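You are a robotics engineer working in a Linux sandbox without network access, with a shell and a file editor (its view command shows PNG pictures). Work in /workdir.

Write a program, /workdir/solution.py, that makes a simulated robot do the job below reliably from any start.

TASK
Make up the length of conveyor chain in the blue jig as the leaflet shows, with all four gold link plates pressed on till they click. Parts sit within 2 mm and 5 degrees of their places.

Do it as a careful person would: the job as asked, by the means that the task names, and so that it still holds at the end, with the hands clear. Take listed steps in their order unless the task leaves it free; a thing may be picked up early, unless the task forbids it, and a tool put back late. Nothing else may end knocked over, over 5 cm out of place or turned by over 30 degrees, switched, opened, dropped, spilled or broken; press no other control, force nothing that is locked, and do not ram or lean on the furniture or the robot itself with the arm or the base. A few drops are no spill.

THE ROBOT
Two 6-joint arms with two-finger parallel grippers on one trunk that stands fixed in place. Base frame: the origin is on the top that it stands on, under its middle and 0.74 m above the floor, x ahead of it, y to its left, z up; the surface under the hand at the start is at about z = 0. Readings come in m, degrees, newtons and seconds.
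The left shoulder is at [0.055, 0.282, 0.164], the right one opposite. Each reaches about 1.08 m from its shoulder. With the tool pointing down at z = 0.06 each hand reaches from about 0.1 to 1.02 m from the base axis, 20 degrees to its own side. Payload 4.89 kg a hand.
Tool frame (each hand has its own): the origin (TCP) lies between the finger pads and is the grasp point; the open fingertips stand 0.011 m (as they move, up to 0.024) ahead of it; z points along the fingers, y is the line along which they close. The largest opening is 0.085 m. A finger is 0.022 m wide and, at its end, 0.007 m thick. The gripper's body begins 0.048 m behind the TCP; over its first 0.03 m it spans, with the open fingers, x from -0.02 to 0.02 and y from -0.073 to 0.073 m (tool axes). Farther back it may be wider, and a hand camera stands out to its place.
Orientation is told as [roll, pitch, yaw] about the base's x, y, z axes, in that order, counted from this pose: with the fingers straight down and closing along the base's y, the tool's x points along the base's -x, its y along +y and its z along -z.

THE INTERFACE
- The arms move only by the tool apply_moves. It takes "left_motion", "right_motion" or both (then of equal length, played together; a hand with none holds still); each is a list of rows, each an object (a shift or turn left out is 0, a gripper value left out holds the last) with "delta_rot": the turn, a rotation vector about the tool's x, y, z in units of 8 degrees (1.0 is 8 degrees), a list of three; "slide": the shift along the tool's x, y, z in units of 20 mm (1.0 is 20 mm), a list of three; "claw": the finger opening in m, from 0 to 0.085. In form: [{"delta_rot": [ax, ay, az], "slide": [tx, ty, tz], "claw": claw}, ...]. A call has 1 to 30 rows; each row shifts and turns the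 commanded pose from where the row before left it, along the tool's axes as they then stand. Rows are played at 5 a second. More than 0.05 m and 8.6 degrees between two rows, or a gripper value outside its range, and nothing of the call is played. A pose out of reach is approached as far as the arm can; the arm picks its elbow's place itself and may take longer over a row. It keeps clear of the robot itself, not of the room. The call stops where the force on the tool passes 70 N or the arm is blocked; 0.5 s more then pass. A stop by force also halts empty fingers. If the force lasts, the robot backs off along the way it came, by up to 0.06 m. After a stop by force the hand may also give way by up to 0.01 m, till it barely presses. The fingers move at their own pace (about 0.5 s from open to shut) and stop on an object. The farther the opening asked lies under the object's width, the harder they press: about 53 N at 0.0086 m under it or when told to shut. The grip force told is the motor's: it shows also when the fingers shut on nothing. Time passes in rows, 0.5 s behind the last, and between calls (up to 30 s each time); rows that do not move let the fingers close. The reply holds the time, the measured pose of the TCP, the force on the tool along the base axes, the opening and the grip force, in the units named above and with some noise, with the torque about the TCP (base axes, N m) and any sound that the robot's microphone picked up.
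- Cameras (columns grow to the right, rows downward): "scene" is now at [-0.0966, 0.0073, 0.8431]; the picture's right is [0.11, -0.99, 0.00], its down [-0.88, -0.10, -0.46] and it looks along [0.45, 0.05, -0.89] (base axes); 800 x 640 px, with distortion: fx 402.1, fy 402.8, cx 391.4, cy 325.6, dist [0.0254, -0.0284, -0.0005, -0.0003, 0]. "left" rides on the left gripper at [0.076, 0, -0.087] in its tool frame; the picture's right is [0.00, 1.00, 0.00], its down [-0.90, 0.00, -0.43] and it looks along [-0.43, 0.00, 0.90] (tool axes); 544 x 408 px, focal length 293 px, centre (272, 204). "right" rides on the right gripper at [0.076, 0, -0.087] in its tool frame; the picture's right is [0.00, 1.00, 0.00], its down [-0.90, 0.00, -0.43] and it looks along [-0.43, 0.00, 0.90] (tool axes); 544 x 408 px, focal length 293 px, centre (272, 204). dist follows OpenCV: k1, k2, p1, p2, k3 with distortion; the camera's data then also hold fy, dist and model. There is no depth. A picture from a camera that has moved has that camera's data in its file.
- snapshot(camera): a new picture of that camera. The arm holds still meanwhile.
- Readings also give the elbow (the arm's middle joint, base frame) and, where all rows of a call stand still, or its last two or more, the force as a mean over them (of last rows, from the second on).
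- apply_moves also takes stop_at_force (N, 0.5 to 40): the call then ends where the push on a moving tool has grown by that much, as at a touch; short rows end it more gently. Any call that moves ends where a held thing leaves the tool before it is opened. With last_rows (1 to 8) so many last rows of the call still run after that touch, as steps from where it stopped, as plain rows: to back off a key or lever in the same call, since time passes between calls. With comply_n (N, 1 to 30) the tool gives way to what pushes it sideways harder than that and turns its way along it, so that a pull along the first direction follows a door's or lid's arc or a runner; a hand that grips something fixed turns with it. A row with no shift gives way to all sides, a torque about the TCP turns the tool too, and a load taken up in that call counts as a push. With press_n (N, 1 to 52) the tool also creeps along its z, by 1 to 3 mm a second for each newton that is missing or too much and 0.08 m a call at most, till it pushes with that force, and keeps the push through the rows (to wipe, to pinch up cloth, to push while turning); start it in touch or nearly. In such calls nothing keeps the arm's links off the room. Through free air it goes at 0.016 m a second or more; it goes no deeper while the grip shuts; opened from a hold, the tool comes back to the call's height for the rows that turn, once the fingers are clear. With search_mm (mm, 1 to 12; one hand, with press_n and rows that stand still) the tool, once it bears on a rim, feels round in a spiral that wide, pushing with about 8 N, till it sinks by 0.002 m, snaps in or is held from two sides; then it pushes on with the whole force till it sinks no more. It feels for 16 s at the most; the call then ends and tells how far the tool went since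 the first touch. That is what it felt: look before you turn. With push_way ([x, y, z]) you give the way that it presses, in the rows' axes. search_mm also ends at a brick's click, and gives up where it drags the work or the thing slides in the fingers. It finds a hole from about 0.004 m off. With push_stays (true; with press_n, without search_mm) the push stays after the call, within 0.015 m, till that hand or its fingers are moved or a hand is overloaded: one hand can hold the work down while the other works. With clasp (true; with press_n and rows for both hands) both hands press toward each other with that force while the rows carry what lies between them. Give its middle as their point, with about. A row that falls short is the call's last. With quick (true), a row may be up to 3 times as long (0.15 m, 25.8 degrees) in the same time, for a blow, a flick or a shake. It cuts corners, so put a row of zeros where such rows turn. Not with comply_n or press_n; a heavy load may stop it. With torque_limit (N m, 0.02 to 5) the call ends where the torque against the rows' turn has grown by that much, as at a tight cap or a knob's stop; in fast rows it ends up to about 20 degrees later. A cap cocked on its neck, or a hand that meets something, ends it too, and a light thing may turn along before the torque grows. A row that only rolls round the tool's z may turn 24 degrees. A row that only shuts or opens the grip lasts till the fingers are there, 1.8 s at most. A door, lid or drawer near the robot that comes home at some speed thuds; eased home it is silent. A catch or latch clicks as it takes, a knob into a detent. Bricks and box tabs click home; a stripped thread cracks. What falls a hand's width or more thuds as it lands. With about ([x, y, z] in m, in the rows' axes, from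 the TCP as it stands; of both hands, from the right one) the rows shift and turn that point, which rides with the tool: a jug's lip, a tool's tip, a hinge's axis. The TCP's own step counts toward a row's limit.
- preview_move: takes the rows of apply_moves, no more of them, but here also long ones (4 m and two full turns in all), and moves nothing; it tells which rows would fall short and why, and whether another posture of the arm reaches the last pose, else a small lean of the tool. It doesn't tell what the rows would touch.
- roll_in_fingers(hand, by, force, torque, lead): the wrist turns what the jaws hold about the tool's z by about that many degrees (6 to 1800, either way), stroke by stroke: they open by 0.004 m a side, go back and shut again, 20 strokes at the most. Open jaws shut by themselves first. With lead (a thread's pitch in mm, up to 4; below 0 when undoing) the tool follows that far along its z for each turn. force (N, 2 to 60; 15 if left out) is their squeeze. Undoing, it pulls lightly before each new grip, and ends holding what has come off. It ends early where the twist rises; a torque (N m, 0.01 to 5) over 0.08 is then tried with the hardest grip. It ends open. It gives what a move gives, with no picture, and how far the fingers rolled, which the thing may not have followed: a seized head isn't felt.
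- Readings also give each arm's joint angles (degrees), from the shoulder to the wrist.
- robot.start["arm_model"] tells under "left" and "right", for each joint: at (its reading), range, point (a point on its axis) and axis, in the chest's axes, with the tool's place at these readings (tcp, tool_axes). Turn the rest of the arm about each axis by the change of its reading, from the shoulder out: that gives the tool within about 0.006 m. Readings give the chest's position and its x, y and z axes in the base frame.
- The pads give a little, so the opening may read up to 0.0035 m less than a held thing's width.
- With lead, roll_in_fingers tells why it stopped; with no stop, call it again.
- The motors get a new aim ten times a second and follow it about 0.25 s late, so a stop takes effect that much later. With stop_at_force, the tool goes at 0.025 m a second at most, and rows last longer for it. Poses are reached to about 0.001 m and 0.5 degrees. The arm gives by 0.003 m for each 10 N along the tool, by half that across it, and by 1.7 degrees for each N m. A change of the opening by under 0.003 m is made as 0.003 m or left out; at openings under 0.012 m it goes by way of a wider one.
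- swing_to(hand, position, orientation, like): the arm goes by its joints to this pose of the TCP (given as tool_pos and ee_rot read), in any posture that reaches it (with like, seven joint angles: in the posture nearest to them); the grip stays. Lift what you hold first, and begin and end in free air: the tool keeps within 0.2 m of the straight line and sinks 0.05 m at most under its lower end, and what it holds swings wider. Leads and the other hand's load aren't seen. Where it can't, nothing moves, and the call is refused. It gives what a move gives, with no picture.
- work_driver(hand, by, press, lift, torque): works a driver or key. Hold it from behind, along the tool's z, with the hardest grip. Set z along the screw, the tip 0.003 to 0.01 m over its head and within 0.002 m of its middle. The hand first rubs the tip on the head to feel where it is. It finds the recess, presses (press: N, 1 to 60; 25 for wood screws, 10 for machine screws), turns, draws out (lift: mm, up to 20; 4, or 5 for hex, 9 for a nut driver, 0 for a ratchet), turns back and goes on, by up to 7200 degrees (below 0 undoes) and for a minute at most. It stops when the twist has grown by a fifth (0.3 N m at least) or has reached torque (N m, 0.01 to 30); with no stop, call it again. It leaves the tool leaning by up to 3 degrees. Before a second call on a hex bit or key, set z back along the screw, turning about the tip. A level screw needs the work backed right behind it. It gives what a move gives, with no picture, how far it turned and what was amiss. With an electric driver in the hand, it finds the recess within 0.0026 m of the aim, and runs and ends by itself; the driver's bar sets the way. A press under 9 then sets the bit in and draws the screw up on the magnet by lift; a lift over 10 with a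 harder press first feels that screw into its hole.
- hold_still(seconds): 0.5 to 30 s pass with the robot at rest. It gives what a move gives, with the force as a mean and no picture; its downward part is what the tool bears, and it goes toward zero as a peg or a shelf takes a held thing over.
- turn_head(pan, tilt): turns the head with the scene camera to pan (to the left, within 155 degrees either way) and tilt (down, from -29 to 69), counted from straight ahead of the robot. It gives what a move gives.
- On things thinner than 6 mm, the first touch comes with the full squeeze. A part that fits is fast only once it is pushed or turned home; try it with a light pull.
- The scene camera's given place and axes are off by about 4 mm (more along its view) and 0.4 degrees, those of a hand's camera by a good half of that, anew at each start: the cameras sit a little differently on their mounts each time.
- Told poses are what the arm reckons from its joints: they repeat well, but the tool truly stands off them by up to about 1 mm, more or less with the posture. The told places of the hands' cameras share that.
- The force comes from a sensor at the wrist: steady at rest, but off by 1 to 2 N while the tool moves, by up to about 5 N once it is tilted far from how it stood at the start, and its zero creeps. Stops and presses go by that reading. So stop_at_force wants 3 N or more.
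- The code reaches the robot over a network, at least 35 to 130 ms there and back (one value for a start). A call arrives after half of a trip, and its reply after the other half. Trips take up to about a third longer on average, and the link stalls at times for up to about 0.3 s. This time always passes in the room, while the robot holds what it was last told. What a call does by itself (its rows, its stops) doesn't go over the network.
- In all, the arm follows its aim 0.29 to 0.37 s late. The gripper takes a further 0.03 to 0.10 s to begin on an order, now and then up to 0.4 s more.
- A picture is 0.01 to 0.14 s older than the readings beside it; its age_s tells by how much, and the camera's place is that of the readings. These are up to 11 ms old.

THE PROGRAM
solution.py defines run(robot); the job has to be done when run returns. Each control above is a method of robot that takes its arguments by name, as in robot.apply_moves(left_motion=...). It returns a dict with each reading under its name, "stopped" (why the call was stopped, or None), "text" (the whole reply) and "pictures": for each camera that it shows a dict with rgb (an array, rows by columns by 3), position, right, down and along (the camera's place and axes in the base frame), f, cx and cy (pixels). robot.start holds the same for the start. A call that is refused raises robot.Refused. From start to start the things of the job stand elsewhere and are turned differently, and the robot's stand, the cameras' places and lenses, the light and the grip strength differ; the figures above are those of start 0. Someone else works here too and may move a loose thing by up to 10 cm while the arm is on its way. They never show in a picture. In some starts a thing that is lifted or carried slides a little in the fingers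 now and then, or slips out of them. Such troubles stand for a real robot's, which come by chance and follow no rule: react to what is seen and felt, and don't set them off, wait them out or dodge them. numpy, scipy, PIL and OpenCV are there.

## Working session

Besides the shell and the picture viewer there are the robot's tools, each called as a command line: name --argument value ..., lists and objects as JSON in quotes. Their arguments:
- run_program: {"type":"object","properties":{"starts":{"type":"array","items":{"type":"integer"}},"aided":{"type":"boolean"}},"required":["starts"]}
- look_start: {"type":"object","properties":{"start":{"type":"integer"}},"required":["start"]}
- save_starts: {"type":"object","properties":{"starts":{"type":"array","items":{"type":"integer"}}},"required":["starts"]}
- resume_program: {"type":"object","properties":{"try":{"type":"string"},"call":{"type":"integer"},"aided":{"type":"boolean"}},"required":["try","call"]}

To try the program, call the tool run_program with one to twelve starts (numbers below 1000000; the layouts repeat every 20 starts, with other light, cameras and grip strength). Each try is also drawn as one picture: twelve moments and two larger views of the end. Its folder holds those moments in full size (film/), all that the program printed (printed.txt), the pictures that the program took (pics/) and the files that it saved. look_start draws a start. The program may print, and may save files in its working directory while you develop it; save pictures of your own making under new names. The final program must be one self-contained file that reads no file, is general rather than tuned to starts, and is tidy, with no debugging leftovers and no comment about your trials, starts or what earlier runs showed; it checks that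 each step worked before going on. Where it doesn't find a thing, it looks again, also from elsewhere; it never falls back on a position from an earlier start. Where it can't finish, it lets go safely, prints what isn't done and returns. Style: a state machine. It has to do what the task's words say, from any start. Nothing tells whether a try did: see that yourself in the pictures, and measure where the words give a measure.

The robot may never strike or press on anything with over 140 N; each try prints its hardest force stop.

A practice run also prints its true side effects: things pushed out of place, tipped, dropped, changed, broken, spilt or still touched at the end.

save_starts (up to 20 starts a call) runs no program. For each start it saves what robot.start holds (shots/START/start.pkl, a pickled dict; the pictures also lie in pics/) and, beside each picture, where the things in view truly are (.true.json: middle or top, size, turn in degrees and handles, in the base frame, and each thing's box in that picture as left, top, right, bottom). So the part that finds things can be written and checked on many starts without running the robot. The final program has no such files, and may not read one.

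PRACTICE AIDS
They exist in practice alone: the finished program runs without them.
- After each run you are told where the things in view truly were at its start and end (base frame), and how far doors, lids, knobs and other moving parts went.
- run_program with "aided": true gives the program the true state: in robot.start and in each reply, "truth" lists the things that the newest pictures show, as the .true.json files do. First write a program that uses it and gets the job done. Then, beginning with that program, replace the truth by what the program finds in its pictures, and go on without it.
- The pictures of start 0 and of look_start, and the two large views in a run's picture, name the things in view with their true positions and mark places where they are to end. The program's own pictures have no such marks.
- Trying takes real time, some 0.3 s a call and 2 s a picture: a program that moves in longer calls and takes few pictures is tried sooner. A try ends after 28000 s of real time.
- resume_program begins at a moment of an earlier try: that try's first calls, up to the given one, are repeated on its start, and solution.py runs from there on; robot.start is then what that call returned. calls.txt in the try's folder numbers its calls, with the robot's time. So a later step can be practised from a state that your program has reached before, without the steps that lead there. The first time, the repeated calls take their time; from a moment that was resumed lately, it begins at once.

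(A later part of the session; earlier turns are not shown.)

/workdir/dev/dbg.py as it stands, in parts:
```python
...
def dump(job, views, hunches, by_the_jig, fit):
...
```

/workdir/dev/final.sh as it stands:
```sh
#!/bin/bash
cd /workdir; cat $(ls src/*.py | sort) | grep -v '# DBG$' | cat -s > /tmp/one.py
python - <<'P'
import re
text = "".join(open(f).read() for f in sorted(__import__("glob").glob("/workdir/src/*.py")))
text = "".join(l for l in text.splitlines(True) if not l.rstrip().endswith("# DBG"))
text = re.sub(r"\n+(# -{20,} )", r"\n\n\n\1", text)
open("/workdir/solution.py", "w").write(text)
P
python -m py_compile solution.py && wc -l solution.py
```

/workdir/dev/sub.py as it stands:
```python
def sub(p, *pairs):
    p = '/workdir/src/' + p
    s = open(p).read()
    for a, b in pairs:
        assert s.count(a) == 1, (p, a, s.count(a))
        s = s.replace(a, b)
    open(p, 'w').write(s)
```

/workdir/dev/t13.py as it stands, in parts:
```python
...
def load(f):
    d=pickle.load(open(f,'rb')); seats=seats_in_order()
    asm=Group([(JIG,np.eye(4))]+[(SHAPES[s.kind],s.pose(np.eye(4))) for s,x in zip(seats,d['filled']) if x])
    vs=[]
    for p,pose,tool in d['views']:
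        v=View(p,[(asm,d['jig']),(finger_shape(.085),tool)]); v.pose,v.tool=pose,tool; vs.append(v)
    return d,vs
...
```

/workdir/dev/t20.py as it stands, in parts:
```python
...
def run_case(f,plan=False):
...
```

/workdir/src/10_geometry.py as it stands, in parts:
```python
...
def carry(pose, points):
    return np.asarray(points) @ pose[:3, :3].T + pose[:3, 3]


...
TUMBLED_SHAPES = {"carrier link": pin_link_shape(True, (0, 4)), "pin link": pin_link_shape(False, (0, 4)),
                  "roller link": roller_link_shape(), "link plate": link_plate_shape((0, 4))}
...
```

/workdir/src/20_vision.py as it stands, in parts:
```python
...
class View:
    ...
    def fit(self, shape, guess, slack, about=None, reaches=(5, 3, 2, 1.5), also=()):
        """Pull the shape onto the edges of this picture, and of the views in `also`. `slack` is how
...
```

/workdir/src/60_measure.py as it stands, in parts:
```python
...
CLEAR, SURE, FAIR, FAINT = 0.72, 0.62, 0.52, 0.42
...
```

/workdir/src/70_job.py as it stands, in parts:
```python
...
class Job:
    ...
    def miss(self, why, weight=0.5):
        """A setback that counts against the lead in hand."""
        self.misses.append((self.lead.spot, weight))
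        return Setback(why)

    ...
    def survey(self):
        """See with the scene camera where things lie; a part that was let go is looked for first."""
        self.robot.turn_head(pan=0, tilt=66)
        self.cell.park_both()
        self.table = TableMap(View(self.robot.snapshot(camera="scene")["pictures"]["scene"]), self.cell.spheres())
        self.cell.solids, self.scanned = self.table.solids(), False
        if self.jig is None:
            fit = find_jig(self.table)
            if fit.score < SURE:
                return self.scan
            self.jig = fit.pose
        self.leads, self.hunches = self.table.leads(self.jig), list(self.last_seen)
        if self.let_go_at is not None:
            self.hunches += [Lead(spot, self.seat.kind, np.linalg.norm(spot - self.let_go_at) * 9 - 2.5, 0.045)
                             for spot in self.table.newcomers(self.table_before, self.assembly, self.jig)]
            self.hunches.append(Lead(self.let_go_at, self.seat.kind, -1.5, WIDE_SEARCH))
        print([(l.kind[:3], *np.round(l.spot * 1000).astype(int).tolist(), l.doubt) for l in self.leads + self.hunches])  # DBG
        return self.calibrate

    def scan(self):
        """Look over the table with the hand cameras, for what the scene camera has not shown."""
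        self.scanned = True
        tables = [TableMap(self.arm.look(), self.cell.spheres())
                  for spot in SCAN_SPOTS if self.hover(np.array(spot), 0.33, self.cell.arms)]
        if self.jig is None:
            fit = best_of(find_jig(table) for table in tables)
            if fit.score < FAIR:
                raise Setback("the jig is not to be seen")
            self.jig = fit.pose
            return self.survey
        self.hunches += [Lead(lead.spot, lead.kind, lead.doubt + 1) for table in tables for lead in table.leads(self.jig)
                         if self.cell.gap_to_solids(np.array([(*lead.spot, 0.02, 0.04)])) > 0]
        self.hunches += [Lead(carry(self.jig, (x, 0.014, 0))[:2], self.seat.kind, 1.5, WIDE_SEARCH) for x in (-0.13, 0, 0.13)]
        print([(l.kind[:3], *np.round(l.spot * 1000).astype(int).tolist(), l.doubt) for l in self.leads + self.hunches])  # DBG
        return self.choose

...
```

View /workdir/dev/b.png

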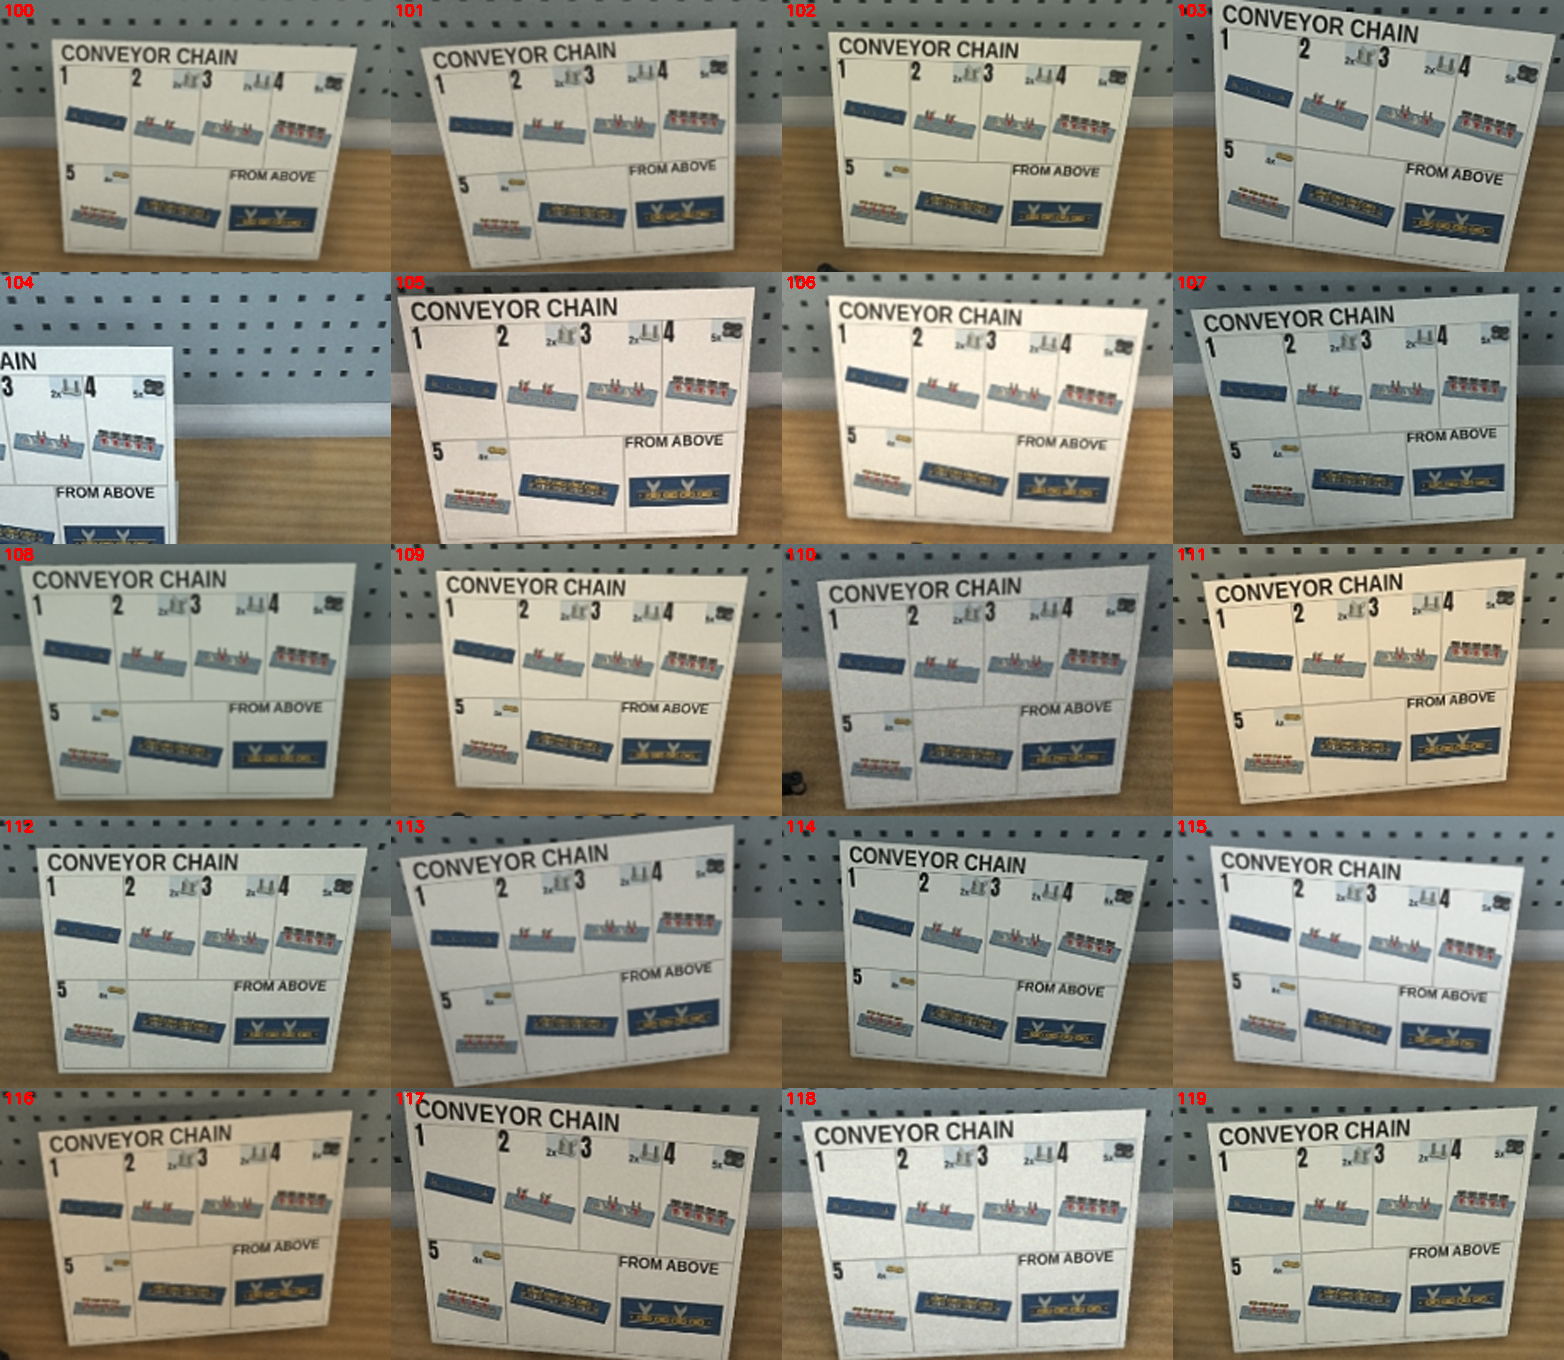

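```bash
cd /workdir; grep -n -A28 "pin link 2: stopped" runs/043_start118/log.txt | cut -c1-260; grep -n "placed\|held" runs/043_start120/log.txt | cut -c1-140; cat dev/dm.py; python dev/dm.py 043_start118 4 0.8 33 34 35 36 37 38 39 40 41 42 43 44
```

```text
68:pin link 2: stopped in row 7 (left hand): the held thing left the tool; the commanded pose is now the measured one
69-LOST at [ 324.3 -169.2  105.8] 274.2
70-[274.2] survey pin link 2
71-[('lin', 480, 71, 0), ('lin', 458, -103, 0), ('lin', 473, 13, 0), ('lin', 467, -45, 0), ('rol', 389, 228, 0), ('rol', 335, 339, 0), ('rol', 251, 299, 0), ('rol', 126, 267, 0), ('rol', 116, 46, 0), ('pin', 413, -239, 0), ('pin', 408, -235, np.float64(-1.5405
72-[286.9] locate pin link 2
73-  #34 locate score 0.26 n 61 at [ 317.02 -194.21   -0.34] yaw 103.3 tilt 0.0 
74-  #35 search score 0.52 n 122 at [ 293.95 -173.19   14.26] yaw 88.8 tilt 93.6 
75-  #36 search score 0.52 n 122 at [ 293.95 -173.19   14.26] yaw 88.8 tilt 93.6 
76-pin link 2: no hand has room to take it
77-[330.3] survey pin link 2
78-[('lin', 481, 71, 0), ('lin', 459, -103, 0), ('lin', 467, -45, 0), ('lin', 473, 13, 0), ('rol', 334, 338, 0), ('rol', 390, 228, 0), ('rol', 250, 299, 0), ('rol', 126, 267, 0), ('rol', 116, 46, 0), ('pin', 413, -238, 0), ('pin', 294, -173, 0.0), ('pin', 408,
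79-[338.2] locate pin link 2
80-  #37 locate score 0.32 n 64 at [ 325.29 -184.39   -0.36] yaw 67.3 tilt 0.0 
81-  #38 search score 0.51 n 125 at [ 296.9  -123.26   24.27] yaw 99.1 tilt 107.9 
82-  #39 search score 0.51 n 125 at [ 296.9  -123.26   24.27] yaw 99.1 tilt 107.9 
83-pin link 2: it does not lie where it seemed to
84-[382.8] survey pin link 2
85-[('lin', 459, -103, 0), ('lin', 481, 71, 0), ('lin', 472, 13, 0), ('lin', 468, -45, 0), ('rol', 390, 228, 0), ('rol', 334, 339, 0), ('rol', 251, 299, 0), ('rol', 126, 267, 0), ('rol', 116, 46, 0), ('pin', 413, -238, 0), ('pin', 294, -173, 0.0), ('pin', 408,
86-[395.2] locate pin link 2
87-  #40 locate score 0.24 n 132 at [ 390.5  -222.56   -0.34] yaw 107.4 tilt 0.0 
88-  #41 search score 0.71 n 170 at [ 409.1  -236.57   12.43] yaw 78.4 tilt 101.5 
89-  #42 search score 0.71 n 170 at [ 409.1  -236.57   12.43] yaw 78.4 tilt 101.5 
90-  grip 3.0 right 0.0413 53 (array([ 0.55, -0.37, -0.  ]), 0, 48)
91-  #43 approach score 0.75 n 172 at [ 408.59 -236.68   12.48] yaw 78.7 tilt 101.7 [-0.21 -0.04 -0.48  0.2   0.29 -0.03]
92-  gripped 0.0417 47.9 [ 0.37  0.1  -0.21  0.15  0.04 -0.04]
93-  landed [-0.37 -0.    0.52 -0.    0.1  -0.  ] [ 0.2 -4.3 -0.5]
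94-pin link 2: set down, to be taken anew
95-[460.4] locate pin link 2
96-  #44 locate score 0.85 n 138 at [ 547.7  -367.99   -0.31] yaw 90.5 tilt 0.0 
24:  #13 held score 0.79 n 171 at [311.9  135.3   63.23] yaw -89.8 tilt 0.3 [ 0.13 -0.03 -0.28 -0.08 -0.13  0.45]
30:  #16 placed score 0.85 n 209 at [310.14 135.59  12.29] yaw -89.7 tilt 0.3 [-0.32 -0.02  0.33 -0.07  0.19  0.21]
36:  #19 held score 0.85 n 172 at [309.69   8.76  63.32] yaw -89.7 tilt 0.4 [ 0.04  0.36  0.01 -0.24  0.19  0.39]
42:  #22 placed score 0.91 n 210 at [309.59   8.84  12.55] yaw -89.9 tilt 0.3 [-0.25  0.3   0.29 -0.17 -0.01  0.12]
55:  #28 held score 0.72 n 104 at [310.17  72.34  63.58] yaw 90.0 tilt 0.3 [ 0.15 -0.81  0.13 -0.17 -0.25  0.26]
61:  #31 placed score 0.81 n 136 at [309.89  72.13  12.14] yaw -90.0 tilt 0.2 [ 0.36  0.43  0.16 -0.01  0.13  0.06]
67:  #34 held score 0.79 n 108 at [309.5  -54.3   63.57] yaw 90.3 tilt 0.3 [ 0.02 -0.4  -0.34  0.11 -0.14  0.28]
73:  #37 placed score 0.88 n 134 at [309.05 -54.89  12.32] yaw -90.2 tilt 0.3 [ 0.23 -0.27  0.25  0.    0.07 -0.08]
79:  #40 held score 0.85 n 162 at [309.02 168.11  64.21] yaw 89.8 tilt 0.1 [ 0.05 -0.07  0.38  0.02 -0.06 -0.04]
85:  #43 placed score 0.70 n 174 at [309.94 167.43  15.93] yaw -89.5 tilt 0.2 [-0.15  0.32 -0.29 -0.14  0.08  0.37]
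91:  #46 held score 0.84 n 163 at [309.04 104.75  64.5 ] yaw 90.3 tilt 0.3 [ 0.06 -0.04 -0.13  0.04 -0.12  0.07]
97:  #49 placed score 0.71 n 174 at [309.9  103.35  15.79] yaw -90.0 tilt 0.5 [ 0.44  0.24 -0.15 -0.23  0.05 -0.02]
103:  #52 held score 0.61 n 164 at [310.85  39.03  63.37] yaw 90.5 tilt 0.2 [-0.27 -0.   -0.45 -0.   -0.12  0.2 ]
109:  #55 placed score 0.57 n 169 at [310.06  40.57  15.84] yaw -90.1 tilt 0.3 [-0.51 -0.02 -0.1   0.24  0.05 -0.11]
115:  #58 held score 0.70 n 164 at [310.86 -23.82  65.55] yaw 90.6 tilt 0.5 [ 0.26  0.03 -0.18  0.05 -0.13  0.19]
121:  #61 placed score 0.56 n 175 at [310.37 -24.08  15.79] yaw -90.0 tilt 0.7 [ 0.36  0.35 -0.3  -0.55 -0.09 -0.03]
127:  #64 held score 0.71 n 163 at [310.09 -87.02  66.37] yaw 90.1 tilt 0.4 [ 0.31  0.07  0.04  0.04 -0.33  0.15]
133:  #67 placed score 0.51 n 175 at [309.66 -87.46  15.56] yaw -90.4 tilt 0.1 [ 0.5  -0.19 -0.15 -0.01 -0.12 -0.59]
139:  #70 held score 0.83 n 98 at [309.5  135.19  62.83] yaw -90.1 tilt 0.1 [-0.21 -0.06 -0.3  -0.01  0.26  0.01]
151:  #74 held score 0.78 n 97 at [309.75  71.43  63.39] yaw -90.2 tilt 0.1 [-0.21 -0.05 -0.33 -0.01  0.34 -0.16]
163:  #78 held score 0.78 n 98 at [310.14   7.95  62.82] yaw -90.2 tilt 0.3 [-0.07 -0.08 -0.21 -0.02  0.05 -0.  ]
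175:  #82 held score 0.76 n 97 at [310.85 -55.55  62.24] yaw -89.7 tilt 0.0 [-0.13 -0.05 -0.19 -0.    0.24  0.13]
import sys,glob,cv2,numpy as np
run,cols,sc=sys.argv[1],int(sys.argv[2]),float(sys.argv[3])
fs=[]
for a in sys.argv[4:]:
    fs+=sorted(glob.glob(f'/workdir/runs/{run}/d{int(a):03d}_*.jpg' if a.isdigit() else f'/workdir/runs/{run}/d*_{a}.jpg'))
ims=[cv2.resize(cv2.imread(f),None,fx=sc,fy=sc,interpolation=cv2.INTER_AREA) for f in fs]
rows=[np.hstack(ims[i:i+cols]) for i in range(0,len(ims),cols)]
w=max(r.shape[1] for r in rows)
cv2.imwrite('/workdir/dev/a.png',np.vstack([np.pad(r,((0,0),(0,w-r.shape[1]),(0,0))) for r in rows]))
```

View /workdir/dev/a.png

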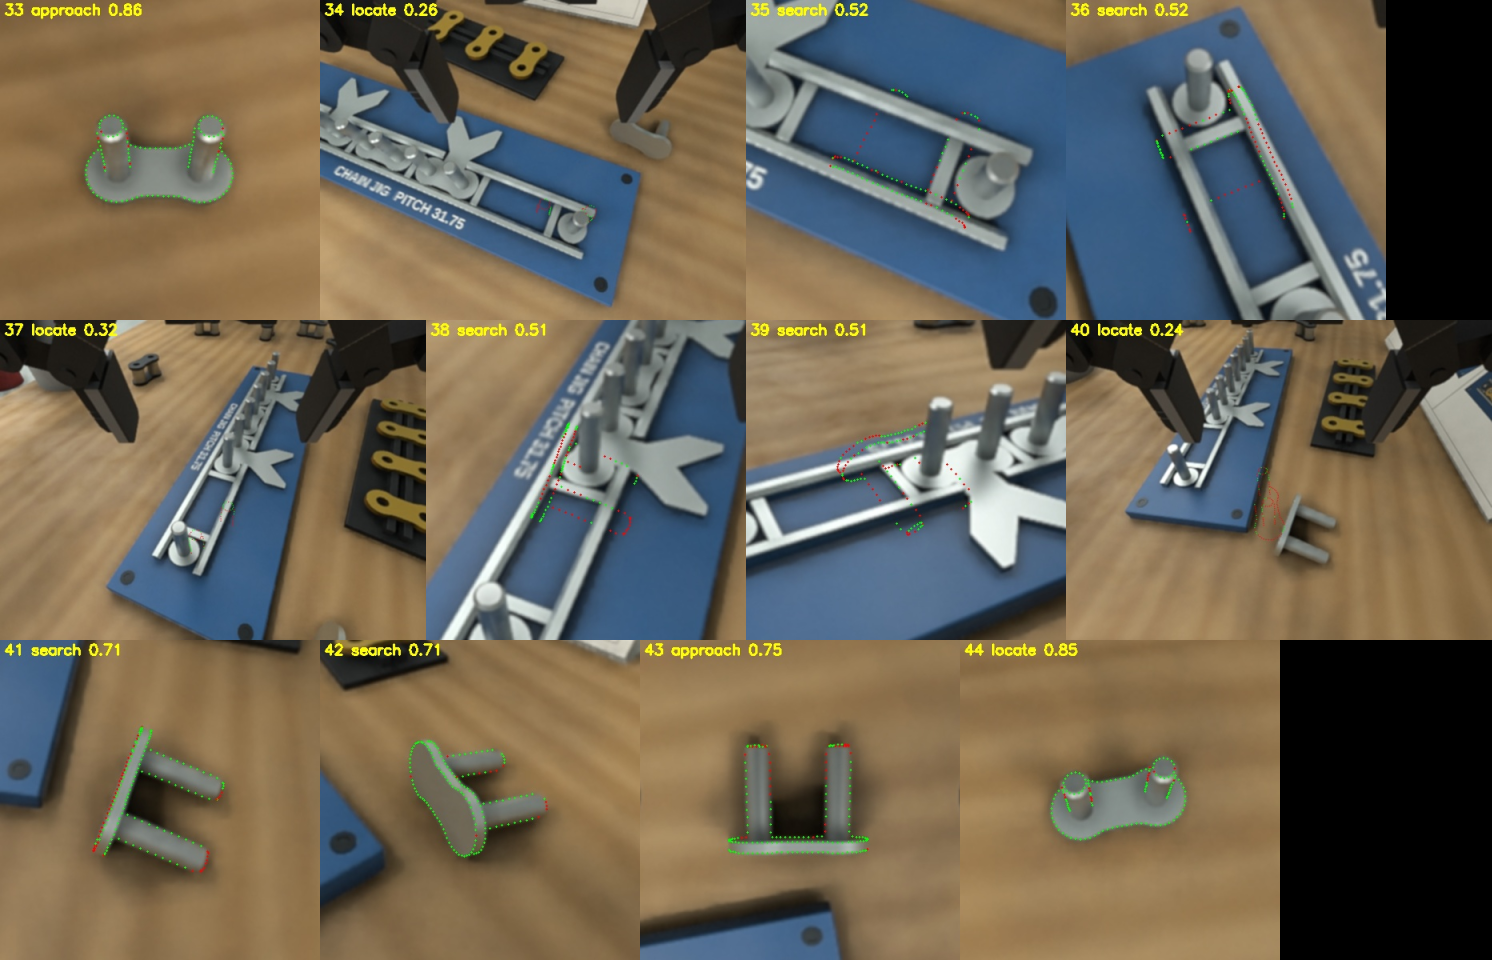

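```bash
cd /workdir; sed -n '71p;78p;85p' runs/043_start118/log.txt; cat dev/t27.py; cat dev/ev.py
```

```text
[('lin', 480, 71, 0), ('lin', 458, -103, 0), ('lin', 473, 13, 0), ('lin', 467, -45, 0), ('rol', 389, 228, 0), ('rol', 335, 339, 0), ('rol', 251, 299, 0), ('rol', 126, 267, 0), ('rol', 116, 46, 0), ('pin', 413, -239, 0), ('pin', 408, -235, np.float64(-1.5405511414606887)), ('pin', 324, -169, -1.5)]
[('lin', 481, 71, 0), ('lin', 459, -103, 0), ('lin', 467, -45, 0), ('lin', 473, 13, 0), ('rol', 334, 338, 0), ('rol', 390, 228, 0), ('rol', 250, 299, 0), ('rol', 126, 267, 0), ('rol', 116, 46, 0), ('pin', 413, -238, 0), ('pin', 294, -173, 0.0), ('pin', 408, -236, np.float64(-1.536658859897628)), ('pin', 324, -169, -1.5)]
[('lin', 459, -103, 0), ('lin', 481, 71, 0), ('lin', 472, 13, 0), ('lin', 468, -45, 0), ('rol', 390, 228, 0), ('rol', 334, 339, 0), ('rol', 251, 299, 0), ('rol', 126, 267, 0), ('rol', 116, 46, 0), ('pin', 413, -238, 0), ('pin', 294, -173, 0.0), ('pin', 408, -236, np.float64(-1.5363961788432898)), ('pin', 324, -169, -1.5)]
exec(open('/workdir/dev/t20.py').read().split("if __name__=='__main__':\n  for f in")[0])
part=int(sys.argv[1]); fs=sorted(f for r in sys.argv[2:] for f in glob.glob(f'runs/{r}*/s*.pkl'))
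for f in fs[part::2]:
    d=pickle.load(open(f,'rb'))
    if not d['truth']: continue
    seats=seats_in_order(); kind=d['kind']; spot,rad=d['lead']
    seated=[s.pose(d['jig'])[:2,3] for s,x in zip(seats,d['filled']) if x and s.kind==kind]
    tr=[x['centre'] for x in d['truth'] if x['name']==kind and np.abs(np.subtract(x['centre'][:2],spot)).max()<rad and not any(near(x['centre'][:2],s,.026 if kind[0]=='c' else .003) for s in seated)]
    if not tr: continue
    m=carry(d['fit'][0],np.mean([g(TUMBLED_SHAPES[kind].sharp[:,:3],0) for g in (np.min,np.max)],0)); was=any(near(m,c,.004) for c in tr)
    d,fit,there,ok,t=run_case(f)
    print(f[5:].replace('start','').replace('.pkl',''),kind[:3],int(was),int(ok),f"{d['fit'][1]:.2f} {fit.score:.2f} {t:.0f}",flush=True)
import sys,glob,re
AB={'it does not lie where it seemed to':'notfound','no hand has room to take it':'NOROOM','set down, to be taken anew':'set','drawn aside, to be taken from there':'drag','it is no longer where it was':'gone','the fingers did not get hold of it':'nohold','the fingers met something on the way down':'met','it has not clicked':'noclick','the fingers stopped short of it':'short'}
for run in sys.argv[1:]:
  for d in sorted(glob.glob(f'/workdir/runs/{run}*')):
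    print(d.split('/')[-1],end=': '); n=0
    for l in open(d+'/log.txt'):
        l=l.rstrip()
        m=re.match(r'  #(\d+)',l); n=m[1] if m else n
        if l.startswith('  DROP'): print(f'\n   #{n}',re.sub(r'\s+',' ',l[7:].replace(' link','').replace('link ','')),end=' > ')
        elif l.startswith('  !') and 'snap' not in l and 'sank' not in l and 'left the tool' not in l: print('<'+l[4:90]+'>',end=' ')
        elif re.match(r'[a-z ]+ \d: ',l) and 'test drop' not in l: t=l.split(': ',1)[1]; print(AB.get(t,'SLIP' if 'left the tool' in t else '"'+t[:40]+'"'),end=' ')
        elif l.startswith(('Not done','The chain')): print('\n  ',l[:60])
```

```bash
cd /workdir; cat dev/t20.py; ls runs/*/s*.pkl | cut -d/ -f2 | sort | uniq -c; cat dev/o1.txt dev/o2.txt | sort -k2,2 -k6,6n | column -c 200
```

```text
exec(open('/workdir/dev/t17.py').read().split("if __name__")[0])
import time
def views_of(d,asm):
    vs=[]
    for p,pose,tool in d['views']:
        v=View(p,[(asm,d['jig']),(finger_shape(.085),tool)]); v.pose,v.tool=pose,tool; vs.append(v)
    return vs
def run_case(f,plan=False):
    d=pickle.load(open(f,'rb')); seats=seats_in_order()
    asm=Group([(JIG,np.eye(4))]+[(SHAPES[s.kind],s.pose(np.eye(4))) for s,x in zip(seats,d['filled']) if x])
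    t=time.time(); kind=d['kind']; lead=Lead(d['lead'][0],kind,0,d['lead'][1])
    fit=find_anyhow(views_of(d,asm),kind,lead,d['jig'][2,3],(0,.016,.032,.046)[:4 if d['by'] else 2],d['hunches'],[s.pose(d['jig']) for s,x in zip(seats,d['filled']) if x])
    mid=carry(fit.pose,np.mean([g(TUMBLED_SHAPES[kind].sharp[:,:3],0) for g in (np.min,np.max)],0))
    seated=[s.pose(d['jig'])[:2,3] for s,x in zip(seats,d['filled']) if x and s.kind==kind]
    tr=[x['centre'] for x in d['truth'] or [] if x['name']==kind and np.abs(np.subtract(x['centre'][:2],lead.spot)).max()<lead.radius and not any(near(x['centre'][:2],s,.003) for s in seated)]
    ok=any(near(mid,c,.004) for c in tr)
    return d,fit,bool(tr),ok,time.time()-t
if __name__=='__main__':
  for f in sys.argv[2:]:
    d=pickle.load(open(f,'rb'))
    if d['kind'].startswith(sys.argv[1]) and d['truth']:
        d,fit,there,ok,t=run_case(f)
        print(f[5:].replace('start','').replace('.pkl',''),'there' if there else '-','OK' if ok else 'x',f"{fit.score:.2f} was {d['fit'][1]:.2f} {t:.0f}s",end=' | ',flush=True)
      2 004_start0
      3 024_start14
      1 025_start12
      2 026_start15
      4 026_start16
      3 026_start21
      1 026_start23
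     13 027_start1
      4 027_start11
     19 027_start15
      4 027_start6
     10 030_start1
      4 030_start15
     15 031_start1
      4 033_start1
     26 034_start13
      4 034_start9
     21 036_start13
     19 036_start2
      8 036_start7
     19 039_start13
     11 039_start2
     15 039_start7
      3 040_start13
      5 041_start111
      2 041_start113
      3 042_start1
     14 042_start14
      9 042_start5
      6 042_start9
      4 043_start118
      1 043_start120
      2 043_start122
      1 043_start123bash: column: command not found
```

```bash
cd /workdir; cat dev/t17.py | head -20; cat > dev/t31.py <<'P'
exec(open('/workdir/dev/t20.py').read().split("if __name__=='__main__':\n  for f in")[0])
part=int(sys.argv[1]); fs=sorted(f for r in sys.argv[2:] for f in glob.glob(f'runs/{r}*/s*.pkl'))
out={}
for f in fs[part::2]:
    d=pickle.load(open(f,'rb'))
    if not d.get('truth') or 'by' not in d: continue
    try: d,fit,there,ok,t=run_case(f)
    except Exception as e: print(f,'ERR',e); continue
    mid=carry(fit.pose,np.mean([g(TUMBLED_SHAPES[d['kind']].sharp[:,:3],0) for g in (np.min,np.max)],0))
    dist=min([np.linalg.norm(mid-x['centre']) for x in d['truth'] if x['name']==d['kind']] or [1])
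    out[f]=(fit.pose,fit.score,dist,d['kind'],d['by'])
    print(f[5:].replace('start','').replace('.pkl',''),d['kind'][:3],int(d['by']),f"{dist*1000:.0f} {fit.score:.2f} {t:.0f}",flush=True)
    pickle.dump(out,open(f'dev/fits{part}.pkl','wb'))
P
export OMP_NUM_THREADS=1 OPENBLAS_NUM_THREADS=1
(python dev/t31.py 0 034 036 039 040 042 > dev/o1.txt 2>&1 &) ; python dev/t31.py 1 034 036 039 040 042 > dev/o2.txt 2>&1; wc -l dev/o?.txt
```

```text
exec(open('/workdir/dev/core.py').read())
from collections import Counter
class R: pass
def setup(run, n, scene):
    r=R(); r.start=pickle.load(open('/workdir/shots/0/start.pkl','rb'))
    d=pickle.load(open(f'/workdir/runs/{run}/s{n:03d}.pkl','rb'))
    cell=Cell(r)
    for a in cell.arms: a.jig=d['jig']; a.aim=a.parked(150); a.pan=150
    table=TableMap(View(pic(f'/workdir/runs/{run}/pics/{scene}_scene.png')),np.vstack([MAST]+[a.body(a.aim,check=False) for a in cell.arms])+(0,0,0,.01))
    cell.solids=table.solids()
    seats=seats_in_order()
    asm=Group([(JIG,np.eye(4))]+[(SHAPES[s.kind],s.pose(np.eye(4))) for s,f in zip(seats,d['filled']) if f])
    seat=seats[d['filled'].index(False)]
    return cell,table,asm,d,seat
if __name__=='__main__':
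    cell,table,asm,d,seat=setup('034_start13',54,'314')
    part=d['fit'][0]; print(part, len(table.free_spots))
    P=Planner(cell,table,asm,d['jig'],seat,part,False,[])
    floor=d['jig'][2,3]
    for g in TURNING_GRIPS[seat.kind][::2]:
Still running in the background as job /tmp/bash_jobs.1000/baecb7bea943 (pid 9964).
```

```bash
cd /workdir; wc -l dev/o?.txt; for k in car pin rol lin; do echo $k true: $(cat dev/o?.txt | awk -v k=$k '$2==k && $4<=4 {print $5}' | sort -n); echo $k near: $(cat dev/o?.txt | awk -v k=$k '$2==k && $4>4 && $4<=15 {print $5"("$1")"}' | sort -n);  echo $k false: $(cat dev/o?.txt | awk -v k=$k '$2==k && $4>15 {print $5($5>0.5?"("$1")":"")}' | sort -n); done
```

```text
  79 dev/o1.txt
  66 dev/o2.txt
 145 total
car true: 0.71 0.73 0.80 0.83 0.83 0.84 0.87 0.87 0.92
car near:
car false: 0.27 0.36 0.39 0.40 0.41 0.49 0.55(039_2/s014) 0.61(036_2/s014)
pin true: 0.63 0.69 0.71 0.72 0.75 0.78 0.79 0.79 0.80 0.80 0.80 0.81 0.82 0.82 0.82 0.83 0.84 0.87
pin near:
pin false:
rol true: 0.60 0.65 0.66 0.67 0.68 0.69 0.69 0.69 0.70 0.70 0.70 0.71 0.71 0.71 0.72 0.72 0.72 0.73 0.73 0.73 0.74 0.74 0.75 0.75 0.75 0.75 0.75 0.75 0.75 0.75 0.75 0.76 0.76 0.76 0.77 0.77 0.77 0.78 0.79 0.80 0.80 0.82 0.83 0.83 0.84 0.85 0.85 0.86 0.86 0.86 0.90
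rol near: 0.26(034_13/s114)
rol false: 0.00 0.31 0.33 0.34 0.35 0.35 0.39 0.40 0.40 0.50 0.51(034_13/s120) 0.56(034_13/s111) 0.58(034_13/s145)
lin true: 0.37 0.83 0.86 0.90 0.90 0.91 0.93 0.94 0.95 0.95 0.95 0.95 0.95 0.96 0.96 0.96 0.96 0.96 0.96 0.96 0.97 0.97 0.97 0.98
lin near: 0.21(039_13/s092) 0.32(039_13/s152) 0.34(036_13/s097) 0.42(036_13/s132) 0.48(036_13/s153)
lin false: 0.00 0.00 0.00 0.00 0.00 0.00 0.00 0.00 0.00 0.00 0.00 0.00 0.10 0.12 0.21 0.47
```

```bash
cd /workdir; kill -- -$(cat /tmp/bash_jobs.1000/baecb7bea943/pid) 2>/dev/null; pkill -f t31.py; cd dev; python - <<'P'
from sub import sub
sub('70_job.py',
 ('np.linalg.norm(spot - self.let_go_at) * 9 - 2.5','np.linalg.norm(spot - self.let_go_at) * 7 - 2.5'),
 ('''        if fit.score < FAIR:
            raise self.miss("it does not lie where it seemed to", 1)''','''        if fit.score < max(SURE - 0.025 * self.seat.setbacks, FAIR):
            raise self.miss("it does not lie where it seemed to", 1)'''))
P
cd ..; ls runs/043_start123 | grep -v '^d[0-9]' ; ls runs/043_start123/film; tail -3 runs/043_start123/calls.txt | cut -c1-300; grep -h "roller link .: " runs/04[13]*/log.txt runs/03[78]*/printed.txt runs/026*/printed.txt | cut -c1-90 | sort | uniq -c
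```

```text
calls.txt
film
film.png
log.txt
pics
printed.txt
s028.pkl
solution.py
00_0s.png
01_41s.png
02_68s.png
03_115s.png
04_173s.png
05_238s.png
06_301s.png
07_411s.png
08_570s.png
09_717s.png
10_796s.png
11_900s.png
535 888.5 s preview_move
536 895.2 s apply_moves
537 899.5 s apply_moves
      1 roller link 1: it does not lie where it seemed to
      2 roller link 1: stopped in row 5 (left hand): the held thing left the tool; the commanded p
      2 roller link 1: the fingers did not get hold of it
      1 roller link 2: it does not lie where it seemed to
      1 roller link 2: it does not sit right
      1 roller link 2: it is no longer where it was
      1 roller link 3: set down, to be taken anew
      1 roller link 3: stopped in row 3 (right hand): the held thing left the tool; the commanded 
      1 roller link 4: stopped in row 5 (right hand): the held thing left the tool; the commanded 
      1 roller link 4: stopped in row 8 (left hand): the held thing left the tool; the commanded p
      1 roller link 5: it does not lie where it seemed to
      2 roller link 5: it does not sit right
      1 roller link 5: stopped in row 13 (left hand): the held thing left the tool; the commanded 
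      1 roller link 5: stopped in row 5 (left hand): the held thing left the tool; the commanded p
      1 roller link 5: the fingers did not get hold of it
```

```bash
cd /workdir; dev/final.sh; python - <<'P'
import ast,re,collections
src=open('solution.py').read(); tree=ast.parse(src)
words=collections.Counter(re.findall(r'[A-Za-z_]\w*',src))
names=set()
for n in ast.walk(tree):
    if isinstance(n,(ast.FunctionDef,ast.ClassDef)): names.add(n.name)
    elif isinstance(n,ast.Name) and isinstance(n.ctx,ast.Store): names.add(n.id)
    elif isinstance(n,ast.Attribute) and isinstance(n.ctx,ast.Store): names.add(n.attr)
    elif isinstance(n,ast.alias): names.add((n.asname or n.name).split('.')[0])
print('used once:',[n for n in names if words[n]<2])
for f in ast.walk(tree):
    if isinstance(f,ast.FunctionDef):
        st={n.id for n in ast.walk(f) if isinstance(n,ast.Name) and isinstance(n.ctx,ast.Store)}|{a.arg for a in f.args.args}
        ld={n.id for n in ast.walk(f) if isinstance(n,ast.Name) and isinstance(n.ctx,ast.Load)}
        if st-ld-{'_','self'}: print(f.name,st-ld-{'_','self'})
attrs_st={n.attr for n in ast.walk(tree) if isinstance(n,ast.Attribute) and isinstance(n.ctx,ast.Store)}
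attrs_ld={n.attr for n in ast.walk(tree) if isinstance(n,ast.Attribute) and isinstance(n.ctx,ast.Load)}
print('attrs never read',attrs_st-attrs_ld)
print('longest line',max(map(len,src.splitlines())), sum(len(l)>120 for l in src.splitlines()))
P
grep -n "DBG\|dbg\|open(\|truth\|pickle\|print(" solution.py; tail -12 solution.py
```

```text
1873 solution.py
used once: ['__str__', '__post_init__']
attrs never read set()
longest line 135 29
1498:        print("Not done: " + ", ".join(missing) if missing else "The chain is made up, with all four plates clicked on.")
1530:        print(f"{self.seat}: {trouble}")
            self.held = None
            self.arm.grip(self.plan.opening)
        self.clear_off()
        return None

    def finish(self):
        self.cell.park_both()
        return None


def run(robot):
    Job(robot).run()
```

```bash
cd /workdir; awk 'length>120 && !/# DBG$/ {print FILENAME":"FNR": "$0}' src/*.py; cat dev/sub.py
```

```text
src/20_vision.py:133:             offsets, trust, slopes = map(np.concatenate, zip(*(view.pulls(shape, pose, nudged, reach) for view in views)))
src/20_vision.py:164:         return hidden.any() and self.support(np.eye(4), points[hidden], tangents[hidden]).sum() > 0.35 * hidden.sum() + 8
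src/30_scene.py:66:         near_wood = (cv2.blur(green * self.wood, (61, 61)) + 0.02 * np.median(green[middle & self.wood])) / (share + 0.02)
src/30_scene.py:94:             way = cv2.fitLine(foot[len(foot) // 4:-len(foot) // 4].astype(np.float32), cv2.DIST_L1, 0, 1e-4, 1e-4).ravel()
src/30_scene.py:121:                 middles = cv2.kmeans(spots, count, None, (cv2.TERM_CRITERIA_MAX_ITER, 20, 0), 3, cv2.KMEANS_PP_CENTERS)[2]
src/40_arm.py:101:         if check and (near(wrist[:2], self.shoulder[:2], NEAREST_REACH) or not 0.125 < span < UPPER_ARM + FOREARM - 0.006):
src/40_arm.py:113:             beads(forearm_end - 0.015 * inner, knuckle, 0.045, 5), beads(knuckle - 0.15 * (wrist - knuckle), wrist, 0.045, 4),
src/50_grips.py:46:     return [Grip(frame(np.multiply(point, MM), (0, lean, turn)) @ tool_pose((-0.011 * corner * np.sign(lean), 0, 0), flip) @ back,
src/50_grips.py:67:                     *(grip for x in (-15.875, 0, 15.875) for grip in grips(0, 25, (x, 0, 26), 6, FROM_ABOVE)), *BY_THE_FACES],
src/50_grips.py:68:     "link plate": [*(grip for turn, width in ((90, 56.75), (70, 54.8), (110, 54.8)) for grip in grips(turn, width, (0, 0, 0.3), 0)),
src/50_grips.py:70:                    *(grip for x in (-15.875, 0, 15.875) for grip in grips(0, 25, (x, 0, 0.3), 0, UPRIGHT_OR_ASLANT, corner=True))]}
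src/50_grips.py:82: TUMBLES = {"carrier link": [ON_ITS_SIDE, (0.974, -0.073, -0.215), (-0.974, -0.073, -0.215), (0, -0.55, -0.835), (0, 0, -1)],
src/65_plans.py:50:     for pose in sorted(poses, key=lambda pose: np.linalg.norm(untwist(inverse(start) @ pose @ hold) * (1, 1, 1, 3, 3, 3))):
src/65_plans.py:52:         if headroom(arm, tool, clutter) > 0.004 and cell.crowding(arm, [tool, at_height(tool, SWING_HEIGHT)]) < UNHINDERED:
src/65_plans.py:127:                     if lean < 78 and grip.lowest_knuckle(rest) > 0.004 and drop < (0.012 if self.kind == "link plate" else 0.002):
src/65_plans.py:136:             if headroom(arm, grasp, self.clutter) > 0.004 and least <= self.cell.crowding(arm, [over(arm, grasp), grasp]) < most:
src/65_plans.py:153:             if self.usable(grip, 0.004) and self.cell.crowding(arm, [over(arm, touch), touch, shifted(touch, *drag)]) < 2:
src/70_job.py:41:         print("Not done: " + ", ".join(missing) if missing else "The chain is made up, with all four plates clicked on.")
src/70_job.py:57:         return Group([(JIG, np.eye(4))] + [(SHAPES[seat.kind], seat.pose(np.eye(4))) for seat in self.seats if seat.filled])
src/70_job.py:89:             options.append((abs(lean) / 30 + 2 * stale + 8 * self.hidden(spot, eye) + self.cell.effort(arm, [pose]), arm, pose))
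src/70_job.py:160:         self.hunches += [Lead(lead.spot, lead.kind, lead.doubt + 1) for table in tables for lead in table.leads(self.jig)
src/70_job.py:162:         self.hunches += [Lead(carry(self.jig, (x, 0.014, 0))[:2], self.seat.kind, 1.5, WIDE_SEARCH) for x in (-0.13, 0, 0.13)]
src/70_job.py:205:         hunches = [seat.pose(arm.jig) for seat in seats if near(seat.pose(arm.jig)[:2, 3], lead.spot, lead.radius)] + [self.part]
src/70_job.py:228:         planner = Planner(self.cell, self.table, self.assembly, self.arm.jig, self.seat, self.part, self.wrong_way_up, self.fumbles)
src/70_job.py:240:         fit = best_of(view.fit(shape, guess, slack) for guess in [self.part, *sweep([view], shape, [self.part], 0.006, 2)])
src/70_job.py:361:         there = fit.score > FAINT and not view.sees_through(shape, fit.pose) if shape.colour == "black" else fit.score > SURE
src/70_job.py:403:             return self.bring if self.plan.landing is None and self.tries < TRIES_PER_GRIP and not self.spent else self.put_aside
src/70_job.py:418:         spots = [spot for spot in self.table.free_spots if self.plan.landing is None or not near(spot, self.plan.landing[:2, 3], 0.05)]
src/70_job.py:419:         self.plan.landing = next(landings(self.cell, arm, arm.aim, inverse(self.held), rest, spots, self.table.clutter(here)),
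def sub(p, *pairs):
    p = '/workdir/src/' + p
    s = open(p).read()
    for a, b in pairs:
        assert s.count(a) == 1, (p, a, s.count(a))
        s = s.replace(a, b)
    open(p, 'w').write(s)
```

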